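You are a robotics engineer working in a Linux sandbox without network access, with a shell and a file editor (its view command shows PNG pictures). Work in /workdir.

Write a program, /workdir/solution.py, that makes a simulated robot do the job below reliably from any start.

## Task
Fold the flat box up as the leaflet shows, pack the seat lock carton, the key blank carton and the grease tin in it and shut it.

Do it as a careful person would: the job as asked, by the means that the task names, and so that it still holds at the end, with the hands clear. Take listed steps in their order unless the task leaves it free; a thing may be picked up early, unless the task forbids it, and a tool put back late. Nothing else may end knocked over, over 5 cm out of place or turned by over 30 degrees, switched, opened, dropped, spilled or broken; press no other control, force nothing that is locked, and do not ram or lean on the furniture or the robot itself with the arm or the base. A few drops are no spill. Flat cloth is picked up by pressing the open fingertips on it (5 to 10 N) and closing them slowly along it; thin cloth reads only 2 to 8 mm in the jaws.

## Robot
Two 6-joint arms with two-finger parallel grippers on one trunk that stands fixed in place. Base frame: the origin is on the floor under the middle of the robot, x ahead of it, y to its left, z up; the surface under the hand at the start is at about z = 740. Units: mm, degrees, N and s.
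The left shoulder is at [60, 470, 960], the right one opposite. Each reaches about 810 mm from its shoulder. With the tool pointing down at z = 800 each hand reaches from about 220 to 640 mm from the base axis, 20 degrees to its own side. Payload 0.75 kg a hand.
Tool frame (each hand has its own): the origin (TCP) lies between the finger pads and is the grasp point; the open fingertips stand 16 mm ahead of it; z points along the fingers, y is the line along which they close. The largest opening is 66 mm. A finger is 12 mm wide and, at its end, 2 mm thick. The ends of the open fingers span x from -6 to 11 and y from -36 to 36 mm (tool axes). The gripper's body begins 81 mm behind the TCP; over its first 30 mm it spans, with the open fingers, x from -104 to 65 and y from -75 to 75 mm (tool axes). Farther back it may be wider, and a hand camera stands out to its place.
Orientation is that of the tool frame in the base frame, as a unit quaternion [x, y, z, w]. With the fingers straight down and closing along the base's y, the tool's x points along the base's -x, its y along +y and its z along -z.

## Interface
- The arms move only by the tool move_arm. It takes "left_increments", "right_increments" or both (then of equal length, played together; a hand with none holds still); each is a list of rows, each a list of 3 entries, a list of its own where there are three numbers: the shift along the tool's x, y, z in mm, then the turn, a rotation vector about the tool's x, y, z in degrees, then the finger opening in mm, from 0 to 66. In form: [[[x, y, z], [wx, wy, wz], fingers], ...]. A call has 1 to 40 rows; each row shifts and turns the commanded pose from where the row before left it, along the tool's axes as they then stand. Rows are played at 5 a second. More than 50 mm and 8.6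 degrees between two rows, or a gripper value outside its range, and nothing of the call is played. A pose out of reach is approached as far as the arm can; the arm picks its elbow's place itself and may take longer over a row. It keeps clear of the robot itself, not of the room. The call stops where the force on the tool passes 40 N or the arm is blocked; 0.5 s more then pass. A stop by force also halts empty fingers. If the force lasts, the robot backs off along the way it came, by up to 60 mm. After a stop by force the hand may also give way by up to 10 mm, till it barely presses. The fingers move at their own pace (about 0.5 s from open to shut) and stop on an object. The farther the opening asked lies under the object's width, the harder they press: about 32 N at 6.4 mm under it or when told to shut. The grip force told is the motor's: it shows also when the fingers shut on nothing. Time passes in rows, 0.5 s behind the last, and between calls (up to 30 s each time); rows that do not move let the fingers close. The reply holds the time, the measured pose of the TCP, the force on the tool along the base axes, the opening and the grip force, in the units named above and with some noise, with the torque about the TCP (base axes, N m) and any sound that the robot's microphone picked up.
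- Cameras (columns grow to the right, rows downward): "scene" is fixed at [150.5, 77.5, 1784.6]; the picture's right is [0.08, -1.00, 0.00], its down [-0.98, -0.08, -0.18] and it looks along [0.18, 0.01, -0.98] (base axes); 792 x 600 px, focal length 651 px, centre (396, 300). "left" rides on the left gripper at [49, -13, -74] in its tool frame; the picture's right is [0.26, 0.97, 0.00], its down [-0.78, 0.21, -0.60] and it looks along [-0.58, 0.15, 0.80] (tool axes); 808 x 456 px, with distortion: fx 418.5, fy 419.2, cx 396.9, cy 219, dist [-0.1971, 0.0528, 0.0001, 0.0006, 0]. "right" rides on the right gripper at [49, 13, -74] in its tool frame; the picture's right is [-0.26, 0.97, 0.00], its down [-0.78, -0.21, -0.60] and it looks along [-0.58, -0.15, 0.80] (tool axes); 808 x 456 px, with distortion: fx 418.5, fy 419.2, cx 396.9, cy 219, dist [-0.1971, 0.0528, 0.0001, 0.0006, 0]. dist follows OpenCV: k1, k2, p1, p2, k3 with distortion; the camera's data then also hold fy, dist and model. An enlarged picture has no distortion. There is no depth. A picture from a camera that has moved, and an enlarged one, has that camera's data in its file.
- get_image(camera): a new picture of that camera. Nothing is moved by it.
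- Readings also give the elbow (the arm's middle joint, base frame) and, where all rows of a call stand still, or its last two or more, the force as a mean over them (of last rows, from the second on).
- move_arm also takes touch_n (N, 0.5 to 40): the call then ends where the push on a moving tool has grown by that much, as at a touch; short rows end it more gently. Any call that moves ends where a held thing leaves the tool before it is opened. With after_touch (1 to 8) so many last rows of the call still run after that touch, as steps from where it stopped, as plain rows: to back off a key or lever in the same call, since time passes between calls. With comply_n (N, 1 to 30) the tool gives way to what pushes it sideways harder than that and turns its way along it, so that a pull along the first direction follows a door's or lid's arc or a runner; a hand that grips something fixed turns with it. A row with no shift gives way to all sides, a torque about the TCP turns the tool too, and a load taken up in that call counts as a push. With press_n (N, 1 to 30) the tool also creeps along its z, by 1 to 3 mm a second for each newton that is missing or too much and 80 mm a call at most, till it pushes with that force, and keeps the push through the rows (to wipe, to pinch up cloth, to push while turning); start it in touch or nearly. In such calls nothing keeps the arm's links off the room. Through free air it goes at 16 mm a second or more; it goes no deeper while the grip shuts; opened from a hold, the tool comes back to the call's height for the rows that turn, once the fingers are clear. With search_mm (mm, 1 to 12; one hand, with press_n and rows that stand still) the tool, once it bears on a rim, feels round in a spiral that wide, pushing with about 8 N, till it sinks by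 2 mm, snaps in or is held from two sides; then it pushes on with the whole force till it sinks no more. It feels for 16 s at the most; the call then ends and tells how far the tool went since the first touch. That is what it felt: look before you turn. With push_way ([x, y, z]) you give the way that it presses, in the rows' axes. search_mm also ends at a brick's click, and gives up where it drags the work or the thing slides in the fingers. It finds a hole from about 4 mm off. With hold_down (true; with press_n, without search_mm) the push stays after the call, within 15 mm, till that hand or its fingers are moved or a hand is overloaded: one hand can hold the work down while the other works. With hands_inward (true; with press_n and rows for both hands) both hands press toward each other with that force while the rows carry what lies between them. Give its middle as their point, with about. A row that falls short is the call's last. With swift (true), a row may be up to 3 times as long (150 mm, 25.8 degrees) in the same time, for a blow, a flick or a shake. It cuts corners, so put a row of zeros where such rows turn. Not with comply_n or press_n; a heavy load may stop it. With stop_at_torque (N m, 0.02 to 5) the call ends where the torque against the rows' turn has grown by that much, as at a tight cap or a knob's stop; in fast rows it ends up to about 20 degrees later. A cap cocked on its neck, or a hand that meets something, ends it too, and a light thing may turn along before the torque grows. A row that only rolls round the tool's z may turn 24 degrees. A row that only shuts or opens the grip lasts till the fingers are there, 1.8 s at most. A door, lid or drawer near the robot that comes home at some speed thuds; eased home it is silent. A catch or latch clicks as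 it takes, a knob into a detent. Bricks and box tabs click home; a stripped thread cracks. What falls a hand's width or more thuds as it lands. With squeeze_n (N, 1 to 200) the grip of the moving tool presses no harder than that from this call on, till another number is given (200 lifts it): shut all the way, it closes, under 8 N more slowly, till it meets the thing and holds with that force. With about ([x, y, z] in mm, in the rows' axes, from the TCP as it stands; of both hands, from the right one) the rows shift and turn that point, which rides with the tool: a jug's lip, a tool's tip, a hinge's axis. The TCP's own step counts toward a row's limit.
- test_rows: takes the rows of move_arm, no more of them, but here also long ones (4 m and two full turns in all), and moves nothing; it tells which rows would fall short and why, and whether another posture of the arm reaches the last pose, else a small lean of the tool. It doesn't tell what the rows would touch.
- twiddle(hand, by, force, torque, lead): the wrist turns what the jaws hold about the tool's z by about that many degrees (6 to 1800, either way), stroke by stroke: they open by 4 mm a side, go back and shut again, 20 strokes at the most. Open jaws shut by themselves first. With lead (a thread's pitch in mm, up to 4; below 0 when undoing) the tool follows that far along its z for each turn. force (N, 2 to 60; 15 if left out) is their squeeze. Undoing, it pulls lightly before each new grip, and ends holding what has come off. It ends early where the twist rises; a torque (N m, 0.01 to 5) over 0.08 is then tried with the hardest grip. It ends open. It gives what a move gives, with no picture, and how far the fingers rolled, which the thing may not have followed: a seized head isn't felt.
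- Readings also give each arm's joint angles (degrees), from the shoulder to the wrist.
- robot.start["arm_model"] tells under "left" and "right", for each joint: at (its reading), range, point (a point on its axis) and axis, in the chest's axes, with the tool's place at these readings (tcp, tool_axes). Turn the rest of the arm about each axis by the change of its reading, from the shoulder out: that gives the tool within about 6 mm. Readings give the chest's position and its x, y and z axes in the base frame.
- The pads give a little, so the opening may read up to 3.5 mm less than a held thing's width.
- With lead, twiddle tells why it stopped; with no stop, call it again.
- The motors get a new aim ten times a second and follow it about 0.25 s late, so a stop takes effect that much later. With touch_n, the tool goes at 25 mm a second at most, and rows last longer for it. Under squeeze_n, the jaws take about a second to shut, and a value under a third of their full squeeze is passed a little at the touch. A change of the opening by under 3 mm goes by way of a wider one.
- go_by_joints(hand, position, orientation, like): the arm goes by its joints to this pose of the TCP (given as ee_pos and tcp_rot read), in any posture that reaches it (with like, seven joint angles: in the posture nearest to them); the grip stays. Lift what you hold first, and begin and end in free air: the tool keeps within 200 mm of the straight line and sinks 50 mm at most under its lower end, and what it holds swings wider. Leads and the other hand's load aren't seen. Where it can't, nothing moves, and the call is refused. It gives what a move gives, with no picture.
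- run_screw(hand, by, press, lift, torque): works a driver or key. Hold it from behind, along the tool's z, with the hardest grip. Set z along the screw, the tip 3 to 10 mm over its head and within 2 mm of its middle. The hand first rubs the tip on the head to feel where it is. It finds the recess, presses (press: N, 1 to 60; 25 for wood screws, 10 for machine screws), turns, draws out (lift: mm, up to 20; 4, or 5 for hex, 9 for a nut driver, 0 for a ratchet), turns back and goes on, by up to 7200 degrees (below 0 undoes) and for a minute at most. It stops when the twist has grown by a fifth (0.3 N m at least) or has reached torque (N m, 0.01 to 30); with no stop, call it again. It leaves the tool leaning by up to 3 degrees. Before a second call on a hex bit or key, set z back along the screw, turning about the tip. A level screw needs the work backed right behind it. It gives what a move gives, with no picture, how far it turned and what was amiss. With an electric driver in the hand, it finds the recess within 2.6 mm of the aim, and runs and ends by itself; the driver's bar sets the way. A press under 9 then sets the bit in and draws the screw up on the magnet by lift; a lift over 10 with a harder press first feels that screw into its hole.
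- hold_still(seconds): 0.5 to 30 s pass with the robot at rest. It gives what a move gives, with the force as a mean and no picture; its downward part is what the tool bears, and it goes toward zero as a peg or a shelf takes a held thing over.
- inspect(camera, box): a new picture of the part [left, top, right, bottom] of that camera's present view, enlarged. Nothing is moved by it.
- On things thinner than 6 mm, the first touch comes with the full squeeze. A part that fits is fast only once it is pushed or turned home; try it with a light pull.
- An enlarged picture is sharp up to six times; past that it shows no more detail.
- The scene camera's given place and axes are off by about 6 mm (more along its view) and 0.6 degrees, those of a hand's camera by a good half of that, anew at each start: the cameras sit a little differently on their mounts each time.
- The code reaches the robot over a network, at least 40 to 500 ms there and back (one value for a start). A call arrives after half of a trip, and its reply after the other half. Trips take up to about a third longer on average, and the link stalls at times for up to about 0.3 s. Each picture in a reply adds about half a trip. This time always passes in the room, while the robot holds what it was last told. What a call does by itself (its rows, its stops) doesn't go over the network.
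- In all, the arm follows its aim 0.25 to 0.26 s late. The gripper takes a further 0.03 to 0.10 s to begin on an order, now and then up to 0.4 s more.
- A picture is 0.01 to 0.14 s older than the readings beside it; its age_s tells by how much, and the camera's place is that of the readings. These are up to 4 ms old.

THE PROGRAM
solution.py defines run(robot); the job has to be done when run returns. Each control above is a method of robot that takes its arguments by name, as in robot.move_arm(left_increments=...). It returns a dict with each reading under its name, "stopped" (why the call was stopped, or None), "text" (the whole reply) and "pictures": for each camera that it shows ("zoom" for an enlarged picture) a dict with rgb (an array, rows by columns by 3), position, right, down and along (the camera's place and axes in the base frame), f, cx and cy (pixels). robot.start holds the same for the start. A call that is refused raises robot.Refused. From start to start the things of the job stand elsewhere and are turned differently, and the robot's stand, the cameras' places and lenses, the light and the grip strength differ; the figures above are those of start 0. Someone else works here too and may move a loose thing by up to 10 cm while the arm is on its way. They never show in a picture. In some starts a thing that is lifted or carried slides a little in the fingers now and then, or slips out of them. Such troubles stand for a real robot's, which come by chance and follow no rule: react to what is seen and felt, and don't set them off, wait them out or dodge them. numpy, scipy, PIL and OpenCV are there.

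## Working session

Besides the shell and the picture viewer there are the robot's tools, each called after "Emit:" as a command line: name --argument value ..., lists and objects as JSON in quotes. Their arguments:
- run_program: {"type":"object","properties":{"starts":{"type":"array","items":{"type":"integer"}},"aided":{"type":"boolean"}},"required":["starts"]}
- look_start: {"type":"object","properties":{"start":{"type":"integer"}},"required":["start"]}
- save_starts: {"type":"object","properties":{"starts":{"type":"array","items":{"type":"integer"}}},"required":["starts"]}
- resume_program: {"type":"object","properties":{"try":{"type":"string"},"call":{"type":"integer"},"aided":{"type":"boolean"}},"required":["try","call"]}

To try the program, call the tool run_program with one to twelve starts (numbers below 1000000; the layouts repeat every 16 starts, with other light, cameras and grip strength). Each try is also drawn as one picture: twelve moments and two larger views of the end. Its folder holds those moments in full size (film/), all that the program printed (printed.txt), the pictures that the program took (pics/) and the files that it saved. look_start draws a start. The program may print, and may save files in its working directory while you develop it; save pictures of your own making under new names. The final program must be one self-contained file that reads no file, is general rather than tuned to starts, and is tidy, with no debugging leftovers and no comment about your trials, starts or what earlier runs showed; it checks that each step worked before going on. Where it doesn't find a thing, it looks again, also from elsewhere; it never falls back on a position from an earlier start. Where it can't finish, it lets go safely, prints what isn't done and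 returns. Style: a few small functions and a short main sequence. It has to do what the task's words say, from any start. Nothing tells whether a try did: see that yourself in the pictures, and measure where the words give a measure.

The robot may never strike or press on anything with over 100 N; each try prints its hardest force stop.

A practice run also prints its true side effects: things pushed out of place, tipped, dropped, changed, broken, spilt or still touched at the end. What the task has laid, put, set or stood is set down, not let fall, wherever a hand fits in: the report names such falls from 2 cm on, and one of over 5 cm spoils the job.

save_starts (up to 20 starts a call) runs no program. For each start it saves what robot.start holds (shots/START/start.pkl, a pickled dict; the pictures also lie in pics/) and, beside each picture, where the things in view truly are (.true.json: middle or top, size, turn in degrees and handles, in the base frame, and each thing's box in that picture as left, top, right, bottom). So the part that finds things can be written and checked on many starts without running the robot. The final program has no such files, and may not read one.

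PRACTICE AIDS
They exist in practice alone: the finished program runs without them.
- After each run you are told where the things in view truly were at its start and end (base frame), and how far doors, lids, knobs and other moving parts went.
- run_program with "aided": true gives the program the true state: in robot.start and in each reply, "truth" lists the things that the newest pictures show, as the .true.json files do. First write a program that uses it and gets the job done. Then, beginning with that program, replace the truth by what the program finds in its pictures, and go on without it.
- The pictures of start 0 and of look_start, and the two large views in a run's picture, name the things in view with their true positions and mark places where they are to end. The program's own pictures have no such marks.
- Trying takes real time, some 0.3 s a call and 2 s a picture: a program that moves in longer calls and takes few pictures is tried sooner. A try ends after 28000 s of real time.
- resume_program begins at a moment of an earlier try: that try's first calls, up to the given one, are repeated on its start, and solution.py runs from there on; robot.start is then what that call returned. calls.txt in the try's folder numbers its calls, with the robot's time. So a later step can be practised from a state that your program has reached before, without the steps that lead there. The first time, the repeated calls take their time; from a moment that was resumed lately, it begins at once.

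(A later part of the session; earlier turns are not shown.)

```bash
cd /workdir; cat src/a_arms.py
```

```text
"""Folds the flat box, packs the two cartons and the tin in it and shuts it.

Both arms are first calibrated on the flat blank with their hand cameras. From then on a hinged model of the
box is fitted to the pictures before and after every step, and a step is repeated until they show it done.
Card springs back, so every crease is bent well past the angle that it is to keep.
Units are mm, degrees and N.
"""
import re
from itertools import product
from typing import NamedTuple

import cv2
import numpy as np
from scipy import ndimage
from scipy.optimize import least_squares
from scipy.spatial.transform import Rotation

X, Y, Z = np.eye(3)
ZERO = np.zeros(3)
TABLE = 740.0
DOWN = np.diag([-1.0, 1.0, -1.0])  # tool axes with the fingers down, closing along y
TIP = np.array([3.0, 0.0, 16.0])  # middle between the fingertips, in tool axes


class Setback(Exception):
    """A step went wrong and may be tried again."""


class Unfinished(Exception):
    """The job cannot be finished."""


def turn(vector):
    """Rotation matrix of a rotation vector."""
    return cv2.Rodrigues(np.radians(vector))[0]


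def turn_vector(matrix):
    return Rotation.from_matrix(matrix).as_rotvec(degrees=True)


def cos_sin(angle):
    return np.cos(np.radians(angle)), np.sin(np.radians(angle))


def raised(direction, angle):
    """A level direction, swung upward by an angle."""
    cos, sin = cos_sin(angle)
    return cos * direction + sin * Z


def unit(vector):
    return vector / (np.linalg.norm(vector, axis=-1, keepdims=True) + 1e-9)


# ---------------------------------------------------------------------------------------------------- arms

class Way(NamedTuple):
    """A pose of a hand, its opening, and the force that it is to exert at a point."""
    place: np.ndarray
    axes: np.ndarray
    width: float
    force: np.ndarray = ZERO
    point: np.ndarray = ZERO

    def moved(self, shift):
        return Way(self.place + shift, self.axes, self.width)

    def at_least(self, height):
        return self.moved(max(0.0, TABLE + height - self.place[2]) * Z)


def line(start, end, step=22, swing=5):
    """Evenly spaced ways that lead from one pose to another."""
    shift, spin = end.place - start.place, turn_vector(start.axes.T @ end.axes)
    count = int(np.ceil(max(1, np.linalg.norm(shift) / step, np.linalg.norm(spin) / swing)))
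    return [Way(start.place + k * shift, start.axes @ turn(k * spin), end.width)
            for k in np.arange(1, count + 1) / count]


def route(start, end, height):
    """Up to a height over the table and across, till over the end pose."""
    up = start.at_least(height)
    return line(start, up) + line(up, end.at_least(height), 30, 6)


class Arm:
    """Kinematics of one arm, and the commands that make its soft joints go where they should."""
    HINGES = (Z, Y, Y, X, Y, X)
    LINKS = np.array([(0, 0, 0), (60, 0, 300), (300, 0, 0), (0, 0, 0), (0, 0, 0), (200, 0, 0)], float)
    FLANGE = np.array([[0, 0, 1.0], [0, 1, 0], [-1, 0, 0]])
    LOW = np.array([-175, -104, 2, -175, 6, -175])
    HIGH = np.array([175, 70, 178, 175, 126, 175])
    STIFFNESS = np.radians([80, 250, 200, 50, 100, 12])  # N m per degree
    FRICTION = np.array([[.15, .82, .47, .21, .24, .2], [0, .17, .04, 0, 0, 0]])  # degrees, and per 100 mm of reach
    SAG = np.array([[0, 1.04, .46, 0, 0, 0], [0, .18, .15, 0, 0, 0]])
    DOUBT = np.repeat([2, 2, 5, .5, 3.3, .35], 3)  # of the joints' zeros, the base's pose and the camera's pose

    def __init__(self, name, reading):
        self.name = name
        self.side = 1 if name == "left" else -1
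        self.shoulder = np.array([60.0, 470.0 * self.side, 960.0])
        self.error = np.zeros(18)
        self.bias, self.samples = np.zeros((2, 6))
        self.adopt(reading, reading[name + "_width"])

    def chain(self, joints):
        """Place and axes of the TCP, and the origin and axis of every joint."""
        place, axes, origins, hinges = self.shoulder, np.eye(3), [], []
        for angle, hinge, link in zip(joints - [0, 0, 90, 0, 0, 0], self.HINGES, self.LINKS):
            origins.append(place)
            hinges.append(axes @ hinge)
            axes = axes @ turn(angle * hinge)
            place = place + axes @ link
        return place, axes @ self.FLANGE, np.array(origins), np.array(hinges)

    def inverse(self, place, axes):
        wrist = place - 200 * axes[:, 2] - self.shoulder
        span, upper = np.linalg.norm(wrist), np.hypot(60, 300)
        heading, rise = np.degrees([np.arctan2(wrist[1], wrist[0]), np.arcsin(wrist[2] / span)])
        cosines = (span ** 2 + 60 ** 2) / (2 * upper * span), (span ** 2 - 60 ** 2) / (600 * span)
        at_shoulder, at_wrist = np.degrees(np.arccos(np.clip(cosines, -1, 1)))
        lean, pitch = np.degrees(np.arctan2(300, 60)) - rise - at_shoulder, at_wrist - rise
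        rest = (turn(heading * Z) @ turn(pitch * Y)).T @ axes @ self.FLANGE.T
        bend = np.arccos(np.clip(rest[0, 0], -1, 1))
        return np.r_[heading, lean, pitch + 90 - lean,
                     np.degrees([np.arctan2(rest[1, 0], -rest[2, 0]), bend, np.arctan2(rest[0, 1], rest[0, 2])])]

    def read(self, reading):
        """The pose as the motors tell it."""
        return (np.array(reading[self.name + "_ee_pos"], float),
                Rotation.from_quat(reading[self.name + "_tcp_rot"]).as_matrix())

    def true_pose(self, joints, error):
        place, axes = self.chain(joints + error[:6])[:2]
        tilt = turn(error[9:12])
        return self.shoulder + error[6:9] + tilt @ (place - self.shoulder), tilt @ axes

    def true_camera(self, told, reading, error):
        place, axes = self.read(reading)
        true_place, true_axes = self.true_pose(self.inverse(place, axes), error)
        return told._replace(place=true_place + true_axes @ (axes.T @ (told.place - place) + error[12:15]),
                             axes=true_axes @ turn(error[15:]) @ axes.T @ told.axes)

    def solve(self, way):
        """The joint readings at which the hand truly has this pose."""
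        back = turn(self.error[9:12]).T
        place = self.shoulder + back @ (way.place - self.shoulder - self.error[6:9])
        return self.inverse(place, back @ way.axes) - self.error[:6]

    def margin(self, ways):
        """How far a path keeps from the joints' limits; below zero where the arm cannot follow it."""
        joints = np.array([self.solve(way) for way in ways])
        jump = np.abs(np.diff(joints, axis=0)).max(initial=0)
        return min((joints - self.LOW).min() - 1.5, (self.HIGH - joints).min() - 1.5, 60 - jump)

    def adopt(self, reading, width):
        """Takes the arm to be commanded to where it is, as it is at the start and after a stop."""
        self.joints, self.heading, self.unsure = self.inverse(*self.read(reading)), np.zeros(6), True
        self.commanded = self.command(Way(*self.true_pose(self.joints, self.error), width))

    def command(self, way):
        """The pose to ask for: beyond the way by the joints' friction and by what they give under the force."""
        joints = self.solve(way)
        self.heading = np.clip(self.heading + (joints - self.joints) / 0.12, -1, 1)
        self.joints, self.way = joints, way
        place, _, origins, hinges = self.chain(joints)
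        reach = np.array([1, (np.linalg.norm((origins[3] - origins[0])[:2]) - 450) / 100])
        levers = (place - origins + way.point - way.place) / 1000
        give = (np.cross(levers, way.force) * hinges).sum(1) / self.STIFFNESS
        return self.chain(joints + give + reach @ self.FRICTION * self.heading - reach @ self.SAG - self.bias)[:2]

    def learn(self, reading):
        """After a free move, takes up what the joints have missed their aim by."""
        turned = np.abs(self.heading) > 0.99
        self.samples = self.samples + turned
        miss = np.clip(self.inverse(*self.read(reading)) - self.joints, -1, 1)
        self.bias = self.bias + turned * np.maximum(0.3, 1 / (self.samples + 0.2)) * miss


def rows_for(step):
    """The rows of move_arm that take each arm to its way."""
    moves = {}
    for arm, way in step.items():
        (place, axes), arm.commanded = arm.commanded, arm.command(way)
        moves[arm] = axes.T @ (arm.commanded[0] - place), turn_vector(axes.T @ arm.commanded[1])
    count = 1 + int(max(max(np.linalg.norm(shift) / 48, np.linalg.norm(spin) / 8.3) for shift, spin in moves.values()))
    return [{arm: [(turn(-spin * k / count) @ shift / count).tolist(), (spin / count).tolist(),
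                   float(np.clip(arm.way.width, 0, 66))] for arm, (shift, spin) in moves.items()}
            for k in range(count)]


class Rig:
    """The robot's two arms, moved by their true poses in the base frame."""

    def __init__(self, robot):
        self.robot, self.reading = robot, robot.start
        self.arms = [Arm(name, robot.start) for name in ("left", "right")]

    def play(self, paths, carrying=False):
        """Moves arms along lists of ways, together. Card that lets go of a finger is no reason to give up."""
        for arm, ways in paths.items():
            if arm.margin(ways) < 0:
                raise Setback(f"out of the {arm.name} arm's reach")
        length = max(len(ways) for ways in paths.values())
        steps = [{arm: ways[min(i, len(ways) - 1)] for arm, ways in paths.items()} for i in range(length)]
        rows = [(i, row) for i, step in enumerate(steps) for row in rows_for(step)]
        for first in range(0, len(rows), 40):
            self.reading = self.robot.move_arm(
                **{arm.name + "_increments": [row[arm] for _, row in rows[first:first + 40]] for arm in paths})
            stop = self.reading["stopped"] or ("out of reach" in self.reading["text"] and "out of reach")
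            if stop:
                for arm in self.arms if "force" in stop else paths:
                    arm.adopt(self.reading, self.reading[arm.name + "_width"] if arm in paths else arm.way.width)
                if carrying or "held thing" not in stop:
                    raise Setback(stop)
                row = first + int(re.search(r"stopped in row (\d+)", self.reading["text"]).group(1))
                if row < len(rows) - 1:
                    self.play({arm: [step[arm] for step in steps[rows[row + 1][0]:]] for arm in paths})
                return

    def glide(self, paths, carrying=False):
        """Moves through free air, which also shows how the joints follow."""
        self.play(paths, carrying)
        for arm in paths:
            arm.learn(self.reading)

    def resume(self, arm):
        """In free air, tells the robot the pose from which the arm's next rows are counted."""
        place, axes = arm.commanded
        self.reading = self.robot.go_by_joints(
            hand=arm.name, position=place.tolist(), orientation=Rotation.from_matrix(axes).as_quat().tolist(),
            like=self.reading[arm.name + "_joint angles"])
        arm.heading, arm.unsure = np.zeros(6), False

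    def go(self, arm, way, step=22):
        self.glide({arm: line(arm.way, way, step)})

    def travel(self, arm, way, height=130, carrying=False):
        """Up, across and down to a pose, slowly at the end."""
        self.glide({arm: route(arm.way, way, height)}, carrying)
        self.glide({arm: line(arm.way, way.moved(12 * Z), 20) + [way.moved(5 * Z), way]}, carrying)

    def grip(self, arm, width, squeeze=200):
        """Moves only the fingers, and tells the opening that they come to."""
        self.reading = self.robot.move_arm(squeeze_n=squeeze,
                                           **{arm.name + "_increments": [[[0, 0, 0], [0, 0, 0], width]]})
        arm.way = arm.way._replace(width=width)
        if self.reading["stopped"]:
            arm.adopt(self.reading, width)
        return self.reading[arm.name + "_width"]
```

```bash
cd /workdir; cat src/b_vision.py
```

```text
# ------------------------------------------------------------------------------------------------- the box
# Box axes: the origin is on the table under the middle of the base, x points away from the robot and y
# toward the lid. With the lid on the robot's right they are a mirror image, and the arms swap roles.

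CARD = 2.8
SIDES = {"far": 1, "near": -1}


class Panel(NamedTuple):
    parent: str
    pivot: tuple
    axis: np.ndarray
    outline: list


def both_halves(half):
    return half + [(-x, y) for x, y in reversed(half)]


def one_half(points, sign):
    return [(sign * x, y) for x, y in points][::sign]


PANELS = {
    "base": Panel(None, (0, 0), X, both_halves([(81.5, -69.1), (81.5, 69.2)])),
    "front": Panel("base", (0, -69.1), -X, both_halves([(83.2, -116), (83.2, -69.1)])),
    "top": Panel("front", (0, -116), -X, both_halves([(79, -122.9), (79, -116)])),
    "inner": Panel("top", (0, -122.9), -X,
                   both_halves([(26, -167), (28, -170.3), (60, -170.3), (62, -167), (76, -167), (79, -122.9)])),
    "back": Panel("base", (0, 69.2), X, both_halves([(81.5, 69.2), (81.5, 116.2)])),
    "lid": Panel("back", (0, 116.2), X, both_halves([(77.8, 116.2), (77.8, 244)])),
    "flap": Panel("lid", (0, 244), X, both_halves([(72, 244), (60.6, 282.6)])),
}
for _name, _sign in SIDES.items():
    PANELS[_name + " side"] = Panel("base", (81.5 * _sign, 0), -_sign * Y, one_half(
        [(81.5, -66.3), (128.5, -66.3), (128.5, 66.3), (81.5, 66.3)], _sign))
    PANELS[_name + " front ear"] = Panel(_name + " side", (0, -65.7), -X, one_half(
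        [(84.6, -125), (117, -125), (126.8, -105.5), (126.8, -65.7), (84.6, -65.7)], _sign))
    PANELS[_name + " back ear"] = Panel(_name + " side", (0, 65.7), X, one_half(
        [(84.6, 65.7), (126.8, 65.7), (126.8, 100.6), (117, 120.2), (84.6, 120.2)], _sign))
    PANELS[_name + " wing"] = Panel("lid", (76.9 * _sign, 0), -_sign * Y, one_half(
        [(76.9, 122.8), (84, 123.7), (92.4, 128.8), (101, 137.6), (108.5, 149.5), (116, 165), (116, 222.3),
         (76.9, 237)], _sign))


def rim_samples():
    """Points along all panels' rims: their panel, place, outward normal and whether the card is cut there."""
    samples = []
    for index, (name, panel) in enumerate(PANELS.items()):
        hinged = [other for other in PANELS.values() if other.parent and (other is panel or other.parent == name)]
        corners = np.c_[panel.outline, np.zeros(len(panel.outline))]
        for start, end in zip(corners, np.roll(corners, -1, 0)):
            length, along = np.linalg.norm(end - start), unit(end - start)
            for distance in np.linspace(2, length - 2, int(length / 5) + 1) if length > 5 else ():
                point = start + distance * along
                cut = all(np.linalg.norm(np.cross(point - (*other.pivot, 0), other.axis)) > 1.5 for other in hinged)
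                samples.append((index, point, np.cross(along, Z), cut))
    return [np.array(column) for column in zip(*samples)]


RIM_PANEL, RIM_POINT, RIM_NORMAL, RIM_CUT = rim_samples()


class Box:
    """Where the box lies (x, y, yaw), on which side its lid is, and how far each panel is folded."""

    def __init__(self, lid, state):
        self.lid, self.state = lid, state
        self.origin = np.array([self["x"], self["y"], TABLE])
        self.axes = turn(self["yaw"] * Z) @ np.diag([1.0, lid, 1.0])
        frames = {None: (self.axes, self.origin)}
        for name, panel in PANELS.items():
            axes, shift = frames[panel.parent]
            fold, pivot = turn(self[name] * panel.axis), np.array([*panel.pivot, CARD / 2])
            frames[name] = axes @ fold, shift + axes @ (pivot - fold @ pivot)
        self.turns, self.shifts = (np.array(column) for column in zip(*list(frames.values())[1:]))

    def __getitem__(self, name):
        return self.state.get(name, 0.0)

    def changed(self, changes):
        return Box(self.lid, {**self.state, **changes})

    def world(self, way):
        """A way given in box axes, in the base frame."""
        return Way(self.origin + self.axes @ way.place, self.axes @ way.axes @ np.diag([1, self.lid, 1]),
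                   way.width, self.axes @ way.force, self.origin + self.axes @ way.point)

    def rim(self, level=CARD / 2, chosen=slice(None)):
        """The rim samples at a level within the card: places, outward normals and their panels' normals."""
        turns = self.turns[RIM_PANEL[chosen]]
        faces = turns[:, :, 2]
        places = np.einsum("nij,nj->ni", turns, RIM_POINT[chosen]) + self.shifts[RIM_PANEL[chosen]]
        return places + np.reshape(level, (-1, 1)) * faces, np.einsum("nij,nj->ni", turns, RIM_NORMAL[chosen]), faces

    def slabs(self):
        """The corners of each panel."""
        return [np.array([(*corner, level) for corner in panel.outline for level in (0, CARD)]) @ axes.T + shift
                for panel, axes, shift in zip(PANELS.values(), self.turns, self.shifts)]


# ------------------------------------------------------------------------------------------------ pictures

class Camera(NamedTuple):
    """A pinhole camera; its axes are right, down and along."""
    place: np.ndarray
    axes: np.ndarray
    focal: float
    centre: np.ndarray

    def project(self, points):
        local = (points - self.place) @ self.axes
        return self.centre + self.focal * local[..., :2] / np.maximum(local[..., 2:], 10)

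    def on_plane(self, pixels, height):
        """Where the rays through these pixels meet a level plane."""
        rays = np.concatenate([pixels - self.centre, np.full((*pixels.shape[:-1], 1), self.focal)], -1) @ self.axes.T
        return self.place + rays * (height - self.place[2]) / rays[..., 2:]


def sample(image, pixels):
    pixels = pixels.astype(np.float32)
    return cv2.remap(image, pixels[..., 0], pixels[..., 1], cv2.INTER_LINEAR)


def disc(radius):
    return cv2.getStructuringElement(cv2.MORPH_ELLIPSE, (2 * int(radius) + 1,) * 2)


def grown(mask, radius):
    return ndimage.distance_transform_edt(~mask) <= radius


def pinhole(picture):
    """A picture of the robot as colours and a camera without distortion."""
    axes = Rotation.from_matrix(np.stack([picture[name] for name in ("right", "down", "along")], 1)).as_matrix()
    rgb, focal, centre = picture["rgb"], picture["f"], np.array([picture["cx"], picture["cy"]]) - 0.5
    if "dist" in picture:
        lens = np.array([[focal, 0, centre[0]], [0, picture["fy"], centre[1]], [0, 0, 1]])
        focal = 0.9 * focal
        ideal = np.array([[focal, 0, centre[0]], [0, focal, centre[1]], [0, 0, 1]])
        rgb = cv2.undistort(rgb, lens, np.array(picture["dist"], float), None, ideal)
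    return rgb, Camera(np.array(picture["position"], float), axes, focal, centre)


class View:
    """A picture, with the colour measures that tell card, table, goods and robot apart."""

    def __init__(self, rgb, camera):
        self.rgb, self.camera = rgb, camera
        self.pixel = (camera.place[2] - TABLE) / camera.focal / max(0.5, -camera.axes[2, 2])  # mm on the table
        self.red, self.green, self.blue = cv2.split(np.log(cv2.GaussianBlur(np.float32(rgb), (0, 0), 0.8) + 4))
        self.tan = self.red - self.blue
        shade = np.percentile(self.red, 85) - self.red
        self.goods = {"red": self.red - self.green > 0.6, "blue": self.tan < -0.5,
                      "yellow": (self.green - self.blue > 0.62) & (self.red - self.green < 0.4)}
        goods = cv2.morphologyEx(np.any(list(self.goods.values()), 0).astype(np.uint8), cv2.MORPH_OPEN, disc(1))
        grey = self.tan < np.percentile(self.tan[shade < 0.65], 30) + 0.05
        robot = (shade > np.where(grey, 0.65, 1.2)) & (goods == 0)
        self.robot = cv2.dilate(cv2.morphologyEx(robot.astype(np.uint8), cv2.MORPH_OPEN, disc(3)), disc(3)) > 0
        self.clear = ~self.robot & (cv2.dilate(goods, disc(3)) == 0)

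    def from_above(self):
        """The table as this camera would show it if it looked straight down, at 4 mm a pixel."""
        place = self.camera.place
        camera = Camera(place, np.stack([-Y, -X, -Z], 1), (place[2] - TABLE) / 4, (np.array([640, 760]) - place[1::-1]) / 4)
        pixels = np.moveaxis(np.mgrid[:170, :320][::-1], 0, -1)
        smooth = cv2.GaussianBlur(self.rgb, (0, 0), max(0.3, 1.2 / self.pixel))
        return View(sample(smooth, self.camera.project(camera.on_plane(pixels, TABLE))), camera)

    def covered(self, solids):
        """The pixels that some convex solids cover."""
        mask = np.zeros(self.tan.shape, np.uint8)
        for corners in solids:
            cv2.fillConvexPoly(mask, cv2.convexHull(np.int32(16 * self.camera.project(corners))), 1, shift=4)
        return mask > 0

    def cardness(self, box):
        """From 1 on card to -1 on the table, whose colour is taken from round the box; 0 where it is hidden."""
        inside = self.covered(box.slabs())
        ring = grown(inside, 50 / self.pixel) & ~inside & self.clear
        level = np.percentile(self.tan[ring if ring.any() else self.clear], 40)
        return np.float32(np.clip((self.tan - level - 0.11) / 0.06, -1, 1) * self.clear)

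    def flutes(self):
        """High along the dark cut edges of raised card."""
        lines = cv2.morphologyEx(self.red, cv2.MORPH_BLACKHAT, disc(max(2, 3 / self.pixel)))
        lines = cv2.GaussianBlur(lines, (0, 0), 1.2 / self.pixel)
        return np.float32((np.clip(lines / 0.2, 0, 1) - 0.25) * self.clear)


def locate(views, box, swing):
    """Searches the table for the box's outline, turned by up to `swing`. Gives the best match and its share."""
    tops = [view.from_above() for view in views]
    maps = [cv2.copyMakeBorder(top.cardness(box), *[80] * 4, cv2.BORDER_CONSTANT) for top in tops]
    shifts = 4.0 * np.stack([np.mgrid[80:-81:-1, 80:-81:-1][axis] for axis in (0, 1)], -1)
    best = -np.inf, box
    for spin in np.arange(-swing, swing + 1, 3):
        guess = box.changed({"yaw": box["yaw"] + spin})
        score = area = 0
        for top, cardness in zip(tops, maps):
            inside = top.covered(guess.slabs())
            score = score + cv2.matchTemplate(cardness, np.float32(2.0 * inside - grown(inside, 6)), cv2.TM_CCORR)
            area += grown(inside, 6).sum()
        score = score / area - 2e-4 * (np.linalg.norm(shifts, axis=-1) + 2 * abs(spin)) * (swing < 90)
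        if score.max() > best[0]:
            x, y = guess.origin[:2] + shifts.reshape(-1, 2)[score.argmax()]
            best = score.max(), guess.changed({"x": x, "y": y})
    return best[1], best[0]


def find_folds(views, box, expected):
    """Searches the angles of some panels: first on the way to those expected, then each by itself."""
    maps = [(view, view.cardness(box), view.flutes()) for view in views]

    def match(guess, names):
        cut = RIM_CUT & np.isin(RIM_PANEL, [i for i, (name, panel) in enumerate(PANELS.items())
                                            if name in names or panel.parent in names])
        (places, normals, _), slabs = guess.rim(chosen=cut), guess.slabs()
        total = 0
        for view, cardness, flutes in maps:
            facing = np.clip((unit(view.camera.place - places) * normals).sum(1), 0, 1)
            total += cardness[view.covered(slabs)].sum() * view.pixel ** 2
            total += 30 * facing @ sample(flutes, view.camera.project(places)[None])[0]
        return total

    found = max((box.changed({name: box[name] + share * (angle - box[name]) for name, angle in expected.items()})
                 for share in np.arange(0, 1.4, 0.05)), key=lambda guess: match(guess, expected))
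    for name in expected:
        found = max((found.changed({name: max(0.0, found[name] + change)}) for change in range(-24, 25, 3)),
                    key=lambda guess: match(guess, [name]) - 3 * abs(guess[name] - found[name]))
    return found


class Edges(NamedTuple):
    """Where a picture shows some of the box's rim samples, measured across the rim."""
    chosen: np.ndarray
    levels: np.ndarray
    pixels: np.ndarray
    normals: np.ndarray

    def misses(self, camera, box):
        return ((camera.project(box.rim(self.levels, self.chosen)[0]) - self.pixels) * self.normals).sum(1)


def find_edges(view, box, reach):
    """Looks up to `reach` pixels to either side of the box's outline for the step from card to table."""
    places, normals, faces = box.rim()
    sight = view.camera.place - places
    levels = CARD * (((sight * faces).sum(1) > 0) != ((sight * normals).sum(1) > 0))
    places = box.rim(levels)[0]
    pixels = view.camera.project(places)
    across = unit(view.camera.project(places + np.cross(faces, normals)) - pixels)[:, ::-1] * [1, -1]
    inside = np.float32(view.covered(box.slabs()))
    before, behind = sample(inside, pixels + np.array([-2, 2])[:, None, None] * across)
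    across *= np.sign(before - behind)[:, None]
    outer = (abs(before - behind) > 0.5) & (sample(inside, (pixels + 7 * across)[None])[0] == 0)

    offsets = np.arange(-reach - 5, reach + 6)
    probes = pixels[:, None] + offsets[:, None] * across[:, None]
    steps = ndimage.correlate1d(sample(view.tan, probes), np.array([1, 1, 1, 1, 0, -1, -1, -1, -1]) / 4)[:, 4:-4]
    clear = ndimage.minimum_filter1d(sample(np.float32(view.clear), probes), 9)[:, 5:-5] > 0.9
    left, middle, right = steps[:, :-2], steps[:, 1:-1], steps[:, 2:]
    peaks = (middle >= left) & (middle > right) & (middle > 0.08) & clear
    best = np.arange(len(pixels)), (peaks * np.minimum(middle, 0.3) * (1 - 0.4 * abs(offsets[5:-5]) / reach)).argmax(1)
    found = offsets[5:-5][best[1]] + 0.5 * ((left - right) / (left - 2 * middle + right - 1e-9))[best]
    chosen = np.flatnonzero(outer & peaks.any(1))
    return Edges(chosen, levels[chosen], (pixels + found[:, None] * across)[chosen], across[chosen])


def fit_box(views, box, loose):
    """Fits the box's place and its loose panels to its outline. Also gives how many rim samples agree."""
    names = ["x", "y", "yaw", *loose]
    start = np.array([box[name] for name in names])
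    doubt = np.array([8, 8, 3] + [3] * len(loose))
    for reach in (10, 5, 2.5):
        found = [(view, find_edges(view, box, int(reach / view.pixel) + 1)) for view in views]

        def misses(values):
            guess = box.changed(dict(zip(names, values)))
            return np.concatenate([edges.misses(view.camera, guess) * view.pixel * weight
                                   for (view, edges), weight in zip(found, (1, 0.4, 0.4))] + [(values - start) / doubt])

        fit = least_squares(misses, [box[name] for name in names], loss="cauchy", f_scale=reach / 4, xtol=1e-4)
        box = box.changed(dict(zip(names, fit.x)))
    return box, (abs(fit.fun[:-len(names)]) < 1).sum()


# --------------------------------------------------------------------------------------------- calibration

class Stand:
    """The mount of the scene camera."""
    name = "scene"
    DOUBT = np.array([4, 4, 8, .5, .5, .5])

    def __init__(self):
        self.error = np.zeros(6)

    def true_camera(self, told, reading, error):
        return told._replace(place=told.place + error[:3], axes=turn(error[3:]) @ told.axes)


class Shot(View):
    """A view from a camera on the stand or on an arm, placed by what is known of that mount's errors."""

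    def __init__(self, mount, picture, reading):
        rgb, self.told = pinhole(picture)
        self.mount, self.reading = mount, reading
        super().__init__(rgb, self.camera_for(mount.error))

    def camera_for(self, error):
        return self.mount.true_camera(self.told, self.reading, error)


def adjust(sightings, box, scale):
    """Fits the mounts' errors and the blank's place to the edges seen in some shots."""
    mounts = list(dict.fromkeys(shot.mount for shot in sightings))
    splits = np.cumsum([len(mount.error) for mount in mounts])

    def unpack(values):
        *errors, place = np.split(values, splits)
        return dict(zip(mounts, errors)), box.changed(dict(zip(("x", "y", "yaw"), place)))

    def misses(values):
        errors, guess = unpack(values)
        seen = np.concatenate([edges.misses(shot.camera_for(errors[shot.mount]), guess)
                               for shot, edges in sightings.items()])
        return np.concatenate([np.arctan(seen / scale) * scale] + [3 * errors[m] / m.DOUBT for m in mounts])

    start = np.concatenate([mount.error for mount in mounts] + [[box["x"], box["y"], box["yaw"]]])
    errors, box = unpack(least_squares(misses, start, max_nfev=8, x_scale="jac").x)
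    for shot in sightings:
        shot.mount.error = errors[shot.mount]
        shot.camera = shot.camera_for(shot.mount.error)
    return box


# --------------------------------------------------------------------------------------------------- goods

class Item(NamedTuple):
    """One of the things to pack; where it is, its place is the middle of its underside."""
    name: str
    colour: str
    size: tuple
    place: np.ndarray = None
    yaw: float = 0.0

    @property
    def round(self):
        return self.size[0] == self.size[1]

    def corners(self):
        ring = np.transpose(cos_sin(np.arange(0, 360, 15))) if self.round else product((-1, 1), repeat=2)
        corners = np.array([(x / 2, y / 2, z) for x, y in ring for z in (0, 1)]) * self.size
        return corners @ turn(self.yaw * Z).T + self.place


ITEMS = (Item("grease tin", "red", (44, 44, 20)), Item("key blank carton", "yellow", (62, 34, 18)),
         Item("seat lock carton", "blue", (85, 42, 22)))


def find_item(view, item):
    """The item as it best fits the largest patch of its colour within reach, or None."""
    mask = cv2.morphologyEx(np.uint8(view.goods[item.colour]), cv2.MORPH_CLOSE, disc(max(1, 4 / view.pixel)))
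    patches = [hull[:, 0] for hull in map(cv2.convexHull, cv2.findContours(mask, cv2.RETR_EXTERNAL, 1)[0])]
    grounds = [np.float32(view.camera.on_plane(patch, TABLE + item.size[2] / 2)[:, :2]) for patch in patches]
    areas = [cv2.contourArea(ground) * (abs(ground.mean(0) - (420, 0)) < (300, 580)).all() for ground in grounds]
    if max(areas, default=0) < 0.3 * item.size[0] * item.size[1]:
        return None
    patch, (middle, _, slant) = patches[np.argmax(areas)], cv2.minAreaRect(grounds[np.argmax(areas)])
    ways = np.transpose(cos_sin(np.arange(0, 360, 10)))
    ways = ways[sample(np.float32(~view.robot), (patch[(patch @ ways.T).argmax(0)] + 3 * ways)[None])[0] > 0.9]
    if len(ways) < 18:
        return None

    def misses(values):
        outline = view.camera.project(item._replace(place=values[:3], yaw=values[3]).corners())
        beyond = (outline @ ways.T).max(0) - (patch @ ways.T).max(0) - values[4]
        return np.r_[beyond * view.pixel, (values[2] - TABLE) / 3, values[4] - 0.7]

    fit = min((least_squares(misses, [*middle, TABLE, yaw, 0], loss="soft_l1") for yaw in (slant, slant + 90)),
              key=lambda fit: fit.cost)
    return item._replace(place=fit.x[:3], yaw=fit.x[3]) if np.percentile(abs(fit.fun), 80) < 2.5 else None
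```

```bash
cd /workdir; cat src/c_job.py
```

```text
# ------------------------------------------------------------------------------------- working at the box

FRONT, LID = -1, 1  # the two ends of the box, and the hands that stand there
WORK_X = 390
TRAY_Y, LID_Y, PACK_Y = 10, -115, -30  # where along its own y the box lies while these are worked on
SLACK = np.array([12, 20, 5.5])  # how far the box's x, y and yaw may be off that place


def along(end, lean):
    """Tool axes with the fingers closing along x and the hand leaning toward its own shoulder."""
    return turn(-end * lean * X) @ turn(-end * 90 * Z) @ DOWN


def across(lean):
    """Tool axes with the fingers closing along y and pointing toward +y by an angle."""
    return turn(lean * X) @ DOWN


def tip(point, axes, width=0, finger=0, force=ZERO, toward=-Z, inset=0):
    """The way that puts a fingertip (-1 or 1; 0 for the middle) on a point, with its corner that leads."""
    point = np.array(point, float)
    corner = TIP + [5 * np.clip(8 * axes[:, 0] @ toward, -1, 1), finger * width / 2, -inset]
    return Way(point - axes @ corner, axes, width, np.array(force, float), point)


class Job(Rig):
    """The rig together with what is known of the box. One hand may hold the box down while the other works."""

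    def __init__(self, robot):
        super().__init__(robot)
        self.stand = Stand()
        self.scene = pinhole(robot.start["pictures"]["scene"])
        self.box = None
        self.locked = set()  # panels that can no longer move
        self.packed = {}  # the place in the box of each item that is in it
        self.holder = self.hold_way = None

    def arm(self, end):
        return self.arms[end * self.box.lid < 0]

    def headroom(self):
        """A height at which the hands pass over the box."""
        return 130 if self.box is None else max(130, self.box.rim()[0][:, 2].max() - TABLE + 70)

    def reach(self, end, way):
        self.travel(self.arm(end), self.box.world(way), self.headroom())

    def move(self, end, way, step=22):
        self.go(self.arm(end), self.box.world(way), step)

    def shift(self, end, vector):
        self.go(self.arm(end), self.arm(end).way.moved(self.box.axes @ vector))

    def work(self, end, ways):
        """Plays ways given in box axes. The holding hand pushes back, so that the box stays put."""
        ways = [self.box.world(way) for way in ways]
        paths = {self.arm(end): ways}
        if self.holder:
            paths[self.holder] = [self.hold_way._replace(force=self.hold_way.force - way.force * [.5, .5, 0])
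                                  for way in ways]
        self.play(paths)

    def hold(self, end, way, force):
        """Presses the box down with one hand, and checks that the box is still under it."""
        self.reach(end, way.moved(6 * Z))
        self.work(end, [way._replace(force=-share * force * Z) for share in (0, .35, .7, 1)])
        self.keep_holding(end)
        self.holder.heading *= 0.4  # friction would otherwise count toward the force at which the robot stops

    def keep_holding(self, end, expected=None):
        self.holder, self.hold_way, before = self.arm(end), self.arm(end).way, self.box
        self.look(expected)
        if np.linalg.norm(self.box.origin - before.origin) > 20:
            raise Setback("the box has moved")

    def release(self):
        arm, way, self.holder = self.holder, self.hold_way, None
        if arm:
            self.play({arm: [way._replace(force=share * way.force) for share in (.6, .2, -.1)]})
            self.go(arm, way.moved(70 * Z))

    def withdraw(self):
        """Gets both hands off the box after a setback, the holding one last."""
        for arm in sorted(self.arms, key=lambda arm: arm is self.holder):
            if arm.way.place[2] < TABLE + 150:
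                free = arm.way.moved(ZERO)._replace(width=max(arm.way.width, 30))
                try:
                    self.play({arm: [free, free] + line(free, free.moved(15 * Z - 45 * free.axes[:, 2]))})
                except Setback as setback:
                    print(f"While drawing back: {setback}")
        self.holder = None

    def send(self, ways):
        """Takes arms to poses high over the table."""
        paths = {arm: route(arm.way, way, self.headroom()) for arm, way in ways.items()
                 if np.linalg.norm(arm.way.place - way.place) > 1}
        if paths:
            self.glide({arm: path + line(path[-1], ways[arm]) for arm, path in paths.items()})
        for arm in ways:
            if arm.unsure and not self.holder:
                self.resume(arm)

    def park(self):
        """Both hands high and to the sides, out of the scene camera's view."""
        self.send({arm: Way(np.array([330, 470 * arm.side, 1130.]), along(arm.side, 0), 66) for arm in self.arms})

    def shoot(self, mount):
        return Shot(mount, self.robot.get_image(camera=mount.name)["pictures"][mount.name], self.reading)

    def close_up(self):
        """An enlarged picture of the box by the scene camera."""
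        rgb, camera = self.scene
        pixels, size = camera.project(self.box.rim()[0]), np.array(rgb.shape[1::-1])
        half = size / 2 * min(1, ((np.ptp(pixels, axis=0) + 70) / size).max())
        middle = np.clip((pixels.min(0) + pixels.max(0)) / 2, half, size - half)
        part = np.r_[middle - half, middle + half].round().tolist()
        return Shot(self.stand, self.robot.inspect(camera="scene", box=part)["pictures"]["zoom"], self.reading)

    def look(self, expected=None):
        """Fits the box anew to the scene camera's view and the free hands', with some panels' expected angles."""
        free = [arm for arm in self.arms if arm is not self.holder]
        for height, swing in ((190, 30), (190, 30), (280, 60), (340, 90)):
            self.send({arm: Way(np.array([300, 300 * arm.side, TABLE + height]), along(arm.side, 8), 66) for arm in free})
            views = [self.close_up()] + [self.shoot(arm) for arm in free]
            box = find_folds(views, self.box, expected) if expected else self.box
            spotted = locate(views, box, swing)[0]
            jump = np.linalg.norm(spotted.origin - box.origin) + 2 * abs(spotted["yaw"] - box["yaw"])
            if jump > 25:
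                self.box = self.box.changed({name: spotted[name] for name in ("x", "y", "yaw")})
                continue
            loose = [name for name in PANELS if box[name] > 0 and name not in self.locked]
            box, agreeing = fit_box(views, spotted if jump > 8 else box, loose)
            if agreeing >= 30:
                self.box = box
                return
        raise Unfinished("the box cannot be made out")

    def survey(self):
        """Views of the whole table, one after another from different places."""
        self.park()
        yield self.shoot(self.stand)
        for y in (300, 480, 130):
            self.send({arm: Way(np.array([300, y * arm.side, 1020.]), turn(15 * Y) @ DOWN, 66) for arm in self.arms})
            yield from (self.shoot(mount) for mount in (self.stand, *self.arms))


def find_blank(job):
    """Finds the flat blank with the scene camera."""
    for view in job.survey():
        if view.mount is job.stand:
            guesses = [Box(lid, {"x": 410, "y": 0}) for lid in (1, -1)]
            job.box, share = max((locate([view], guess, 90) for guess in guesses), key=lambda found: found[1])
            if share > 0.6:
                return
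    raise Unfinished("the flat box was not found")


def viewpoints(arm, box):
    """Poses, with the wrist turned every way, from which the arm's camera sees the blank."""
    home = np.array([300, 300 * arm.side, 950])
    for lean, roll, pitch, distance, offset in (
            (0, 0, 25, 400, 60), (0, 45, 15, 340, 130), (0, 90, 15, 300, 40), (0, 130, 20, 330, 100),
            (25, 90, 0, 330, -40), (10, 90, 0, 380, 60), (35, 60, 15, 300, 0), (25, 0, 0, 280, 100),
            (0, -45, 15, 300, 150), (-12, 0, 0, 270, 120), (10, 20, -8, 340, 0)):
        axes = turn(-arm.side * lean * X) @ turn(-arm.side * roll * Z) @ turn(pitch * Y) @ DOWN
        target = box.origin + 55 * box.axes[:, 1] + offset * arm.side * Y
        place = target - axes @ (np.array([49, -13 * arm.side, -74]) + distance * np.array([-.45, .12 * arm.side, .88]))
        way = Way(np.clip(place, (250, -500, TABLE + 100), (440, 500, 1100)), axes, 66)
        for _ in range(20):
            if arm.margin(line(arm.way, way)) > 3:
                yield way
                break
            way = way.moved(0.15 * (home - way.place))


def sight(job, shot, sightings, reaches):
    """Adds a shot of the blank to the sightings and fits its mount again."""
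    outline = locate([shot], job.box, 9)[0]
    for reach in reaches:
        sightings[shot] = find_edges(shot, outline, reach)
        related = {other: edges for other, edges in sightings.items() if other.mount in (job.stand, shot.mount)}
        outline = job.box = adjust(related, job.box, reach / 3)


def calibrate(job):
    """Learns the errors of both arms and of all cameras from views of the flat blank."""
    for _ in range(3):
        find_blank(job)
        sightings = {}
        sight(job, job.close_up(), sightings, (16, 8, 4))
        for arm in job.arms:
            for way in viewpoints(arm, job.box):
                job.go(arm, way, 30)
                sight(job, job.shoot(arm), sightings, (16, 8, 4))
            job.park()
        for _ in range(2):
            sightings = {shot: find_edges(shot, job.box, 4) for shot in sightings}
            job.box = adjust(sightings, job.box, 1)
        last = job.close_up()
        sightings[last] = find_edges(last, job.box, 4)
        good = [shot.mount for shot, edges in sightings.items() if (abs(edges.misses(shot.camera, job.box)) < 1.5).sum() > 40]
        if good.count(job.stand) == 2 and all(good.count(arm) >= 8 for arm in job.arms):
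            return
    raise Unfinished("the arms could not be calibrated")


# ------------------------------------------------------------------------------------------ moving things

def search(job, item):
    for view in job.survey():
        found = find_item(view, item)
        if found:
            return found
    raise Unfinished(f"the {item.name} was not found")


def grasp_way(item, yaw, lean):
    """The open hand round an item, with the fingertips a little below its middle."""
    axes = turn(yaw * Z) @ turn(lean * Y) @ DOWN
    return Way(item.place + item.size[2] / 2 * Z - axes @ (TIP - 4 * Z), axes, min(66, item.size[1] + 24))


def peering(way):
    """A pose from which the hand's camera sees what a grasp would take."""
    return way.moved(35 * way.axes[:, 0] * [1, 1, 0] + 75 * Z)._replace(width=66)


def carry_height(job, start, end):
    """The height of the TCP at which a held item passes just over what lies on its way."""
    rim = job.box.rim()[0]
    track = np.linspace(start.place, end.place, 20)
    near = np.linalg.norm((rim[:, None] - track)[..., :2], axis=-1).min(1) < 70
    return rim[near, 2].max(initial=TABLE + 25) - TABLE + 36


def hand_room(job, way):
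    """How far the gripper's body keeps from the raised card and from the robot's own platform."""
    body = np.array([(-104, 0, -84), (62, 0, -68), (0, 75, -78), (0, -75, -78), (-50, 0, -84)]) @ way.axes.T + way.place
    to_card = np.linalg.norm(job.box.rim()[0][:, None] - body, axis=-1).min() - 25
    return min(to_card, np.maximum(body[:, 0] - 190, body[:, 2] - 865).min())


def plan_transfer(job, item, goals):
    """The arm and hand poses for moving an item that keep farthest from all limits."""
    plans = []
    yaws = range(0, 360, 30) if item.round else (item.yaw, item.yaw + 180)
    for arm, goal, yaw, flip, lean in product(job.arms, goals, yaws, (0, 180), (0, -10, 10, -20, 20)):
        start, end = grasp_way(item, yaw, lean), grasp_way(goal, goal.yaw + flip, lean)
        if min(arm.margin([way]) for way in (start, end, peering(start), peering(end))) > 0:
            paths = route(arm.way, start, job.headroom()), route(start, end, carry_height(job, start, end)) + [end]
            margin = min(*map(arm.margin, paths), hand_room(job, start), hand_room(job, end), 10)
            swing = np.linalg.norm(turn_vector(start.axes.T @ end.axes))
            plans.append((margin - 0.25 * abs(lean) - 0.01 * swing, arm, start, end))
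    if not plans:
        raise Setback(f"no arm can take the {item.name} there")
    return max(plans, key=lambda plan: plan[0])[1:]


def set_down(job, arm, item, way, height):
    way = way._replace(width=0)
    job.travel(arm, way.moved(Z), height, carrying=True)
    job.play({arm: [way.moved(-Z)]}, carrying=True)
    job.grip(arm, item.size[1] + 6)
    job.go(arm, way.moved(70 * Z)._replace(width=item.size[1] + 6), 18)


def transfer(job, item, goals):
    """Moves an item to one of some goals, and gives it as it is then seen to lie."""
    for _ in range(4):
        arm, start, end = plan_transfer(job, item, goals)
        job.travel(arm, peering(start), job.headroom())
        seen = find_item(job.shoot(arm), item)
        if not seen:
            raise Setback(f"the {item.name} is gone")
        swing = 0 if item.round else (seen.yaw - item.yaw + 90) % 180 - 90
        shift, item = seen.place - item.place, seen
        if np.linalg.norm(shift) < 10 and abs(swing) < 8:
            break
    else:
        raise Setback(f"the {item.name} does not lie still")
    start = Way(start.place + shift, turn(swing * Z) @ start.axes, start.width)
    job.travel(arm, start, start.place[2] - TABLE + 40)
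    if not -6 < job.grip(arm, 0, squeeze=15) - item.size[1] < 3:
        job.grip(arm, start.width)
        raise Setback(f"missed the {item.name}")
    try:
        set_down(job, arm, item, end, carry_height(job, start, end))
    except Setback:
        if item.size[1] - 6 < job.reading[arm.name + "_width"] < item.size[1] + 3:
            set_down(job, arm, item, start, carry_height(job, start, end))
        raise
    job.go(arm, peering(end))
    return find_item(job.shoot(arm), item)


def between(box, goal, share):
    return box.changed({name: box[name] + share * (goal[name] - box[name]) for name in ("x", "y", "yaw")})


def free_spots(top, swept, item):
    """Places for an item on bare table, off the box's way, as near the middle as they come."""
    rim = grown(swept, 8) & ~swept & top.clear
    tones = np.stack([top.tan, top.red - top.green, top.green], -1)
    bare = (abs(tones - np.median(tones[rim], axis=0)) < (0.09, 0.04, 0.4)).all(-1)
    room = np.ones(((item.size[0] + 24) // 4, (item.size[1] + 40) // 4), np.uint8)
    fits = cv2.erode(np.uint8(bare | grown(top.covered([item.corners()]), 3)), room, borderValue=0)
    fits &= cv2.erode(np.uint8(~grown(swept, 5)), room)
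    places = top.camera.on_plane(np.argwhere(fits)[:, ::-1].astype(float), TABLE)
    wanted = np.array([430, np.copysign(220, item.place[1]), TABLE])
    return [item._replace(place=place, yaw=0.0) for place in places[np.linalg.norm(places - wanted, axis=1).argsort()[:1]]]


def make_room(job, goal):
    """Puts aside the goods that lie where the box is to go, or where the fingers will work round it."""
    stations = [between(job.box, goal, share) for share in np.linspace(0, 1, 8)]
    if not job.locked:
        stations.append(goal.changed({"y": goal["y"] - 20 * goal.lid}))
    for _ in range(8):
        scene = next(job.survey())
        top = scene.from_above()
        swept = top.covered([corners for box in stations for corners in box.slabs()])
        goods = [find_item(scene, item) or search(job, item) for item in ITEMS if item.name not in job.packed]
        hindering = [item for item in goods if (top.covered([item.corners()]) & grown(swept, 7)).any()]
        if not hindering:
            return
        try:
            transfer(job, hindering[0], free_spots(top, swept, hindering[0]))
        except Setback as setback:
            print(f"Putting the {hindering[0].name} aside: {setback}")
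            job.withdraw()
    raise Unfinished("no room could be made for the box")


def slide(job, goal):
    """Slides the blank over the table with a fingertip of each hand on it."""
    box, offset = job.box, np.clip(WORK_X - job.box["x"], -40, 40)
    spots = {job.arm(FRONT): (offset, -30, CARD), job.arm(LID): (offset, 160, CARD)}

    def finger(arm, share, press, height=0):
        here, ahead = (moved.origin + moved.axes @ spots[arm] for moved in (between(box, goal, k) for k in (share, share + .01)))
        return tip(here + height * Z, along(arm.side, 20), force=.55 * max(press, 0) * unit(ahead - here) - press * Z)

    for arm in spots:
        job.travel(arm, finger(arm, 0, 0, 6), job.headroom())
    shares = np.linspace(0, 1, 2 + int(np.linalg.norm(goal.origin - box.origin) / 8 + abs(goal["yaw"] - box["yaw"]) / 3))
    job.play({arm: [finger(arm, 0, 0), finger(arm, 0, 4)] + [finger(arm, share, 8) for share in shares] for arm in spots})
    job.play({arm: [finger(arm, 1, press) for press in (8, 6, 4, 2, 0, -2)] + [finger(arm, 1, 0, z) for z in (5, 20, 40)]
              for arm in spots})


def drag(job, goal):
    """Draws the tray over the table by its front wall."""
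    arm, way = job.arm(FRONT), tip((0, -65.7, 26), across(3), 30)
    job.reach(FRONT, way)
    if not 4 < job.grip(arm, 0, squeeze=12) < 16:
        job.grip(arm, 30)
        raise Setback("missed the front wall")
    shares = np.linspace(0, 1, 2 + int(np.linalg.norm(goal.origin - job.box.origin) / 15 + abs(goal["yaw"] - job.box["yaw"]) / 4))
    try:
        job.play({arm: [between(job.box, goal, share).world(way._replace(width=0)) for share in shares]})
    finally:
        job.grip(arm, 30)
    job.go(arm, arm.way.moved(45 * Z))


def bring(job, y, slack=SLACK):
    """Brings the box square to the robot, to where both hands reach the next fold."""
    for attempt in range(6):
        goal = job.box.changed({"x": WORK_X, "y": y * job.box.lid, "yaw": 0})
        if (np.abs([goal[name] - job.box[name] for name in ("x", "y", "yaw")]) < slack).all():
            return
        make_room(job, goal)
        job.look()
        goal = between(job.box, goal, min(1, 40 / max(1, abs(job.box["yaw"]))))
        (drag if job.locked else slide)(job, goal)
        job.box = job.box.changed({name: goal[name] for name in ("x", "y", "yaw")})
        job.look()
    raise Setback("the box does not go to its place")
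```

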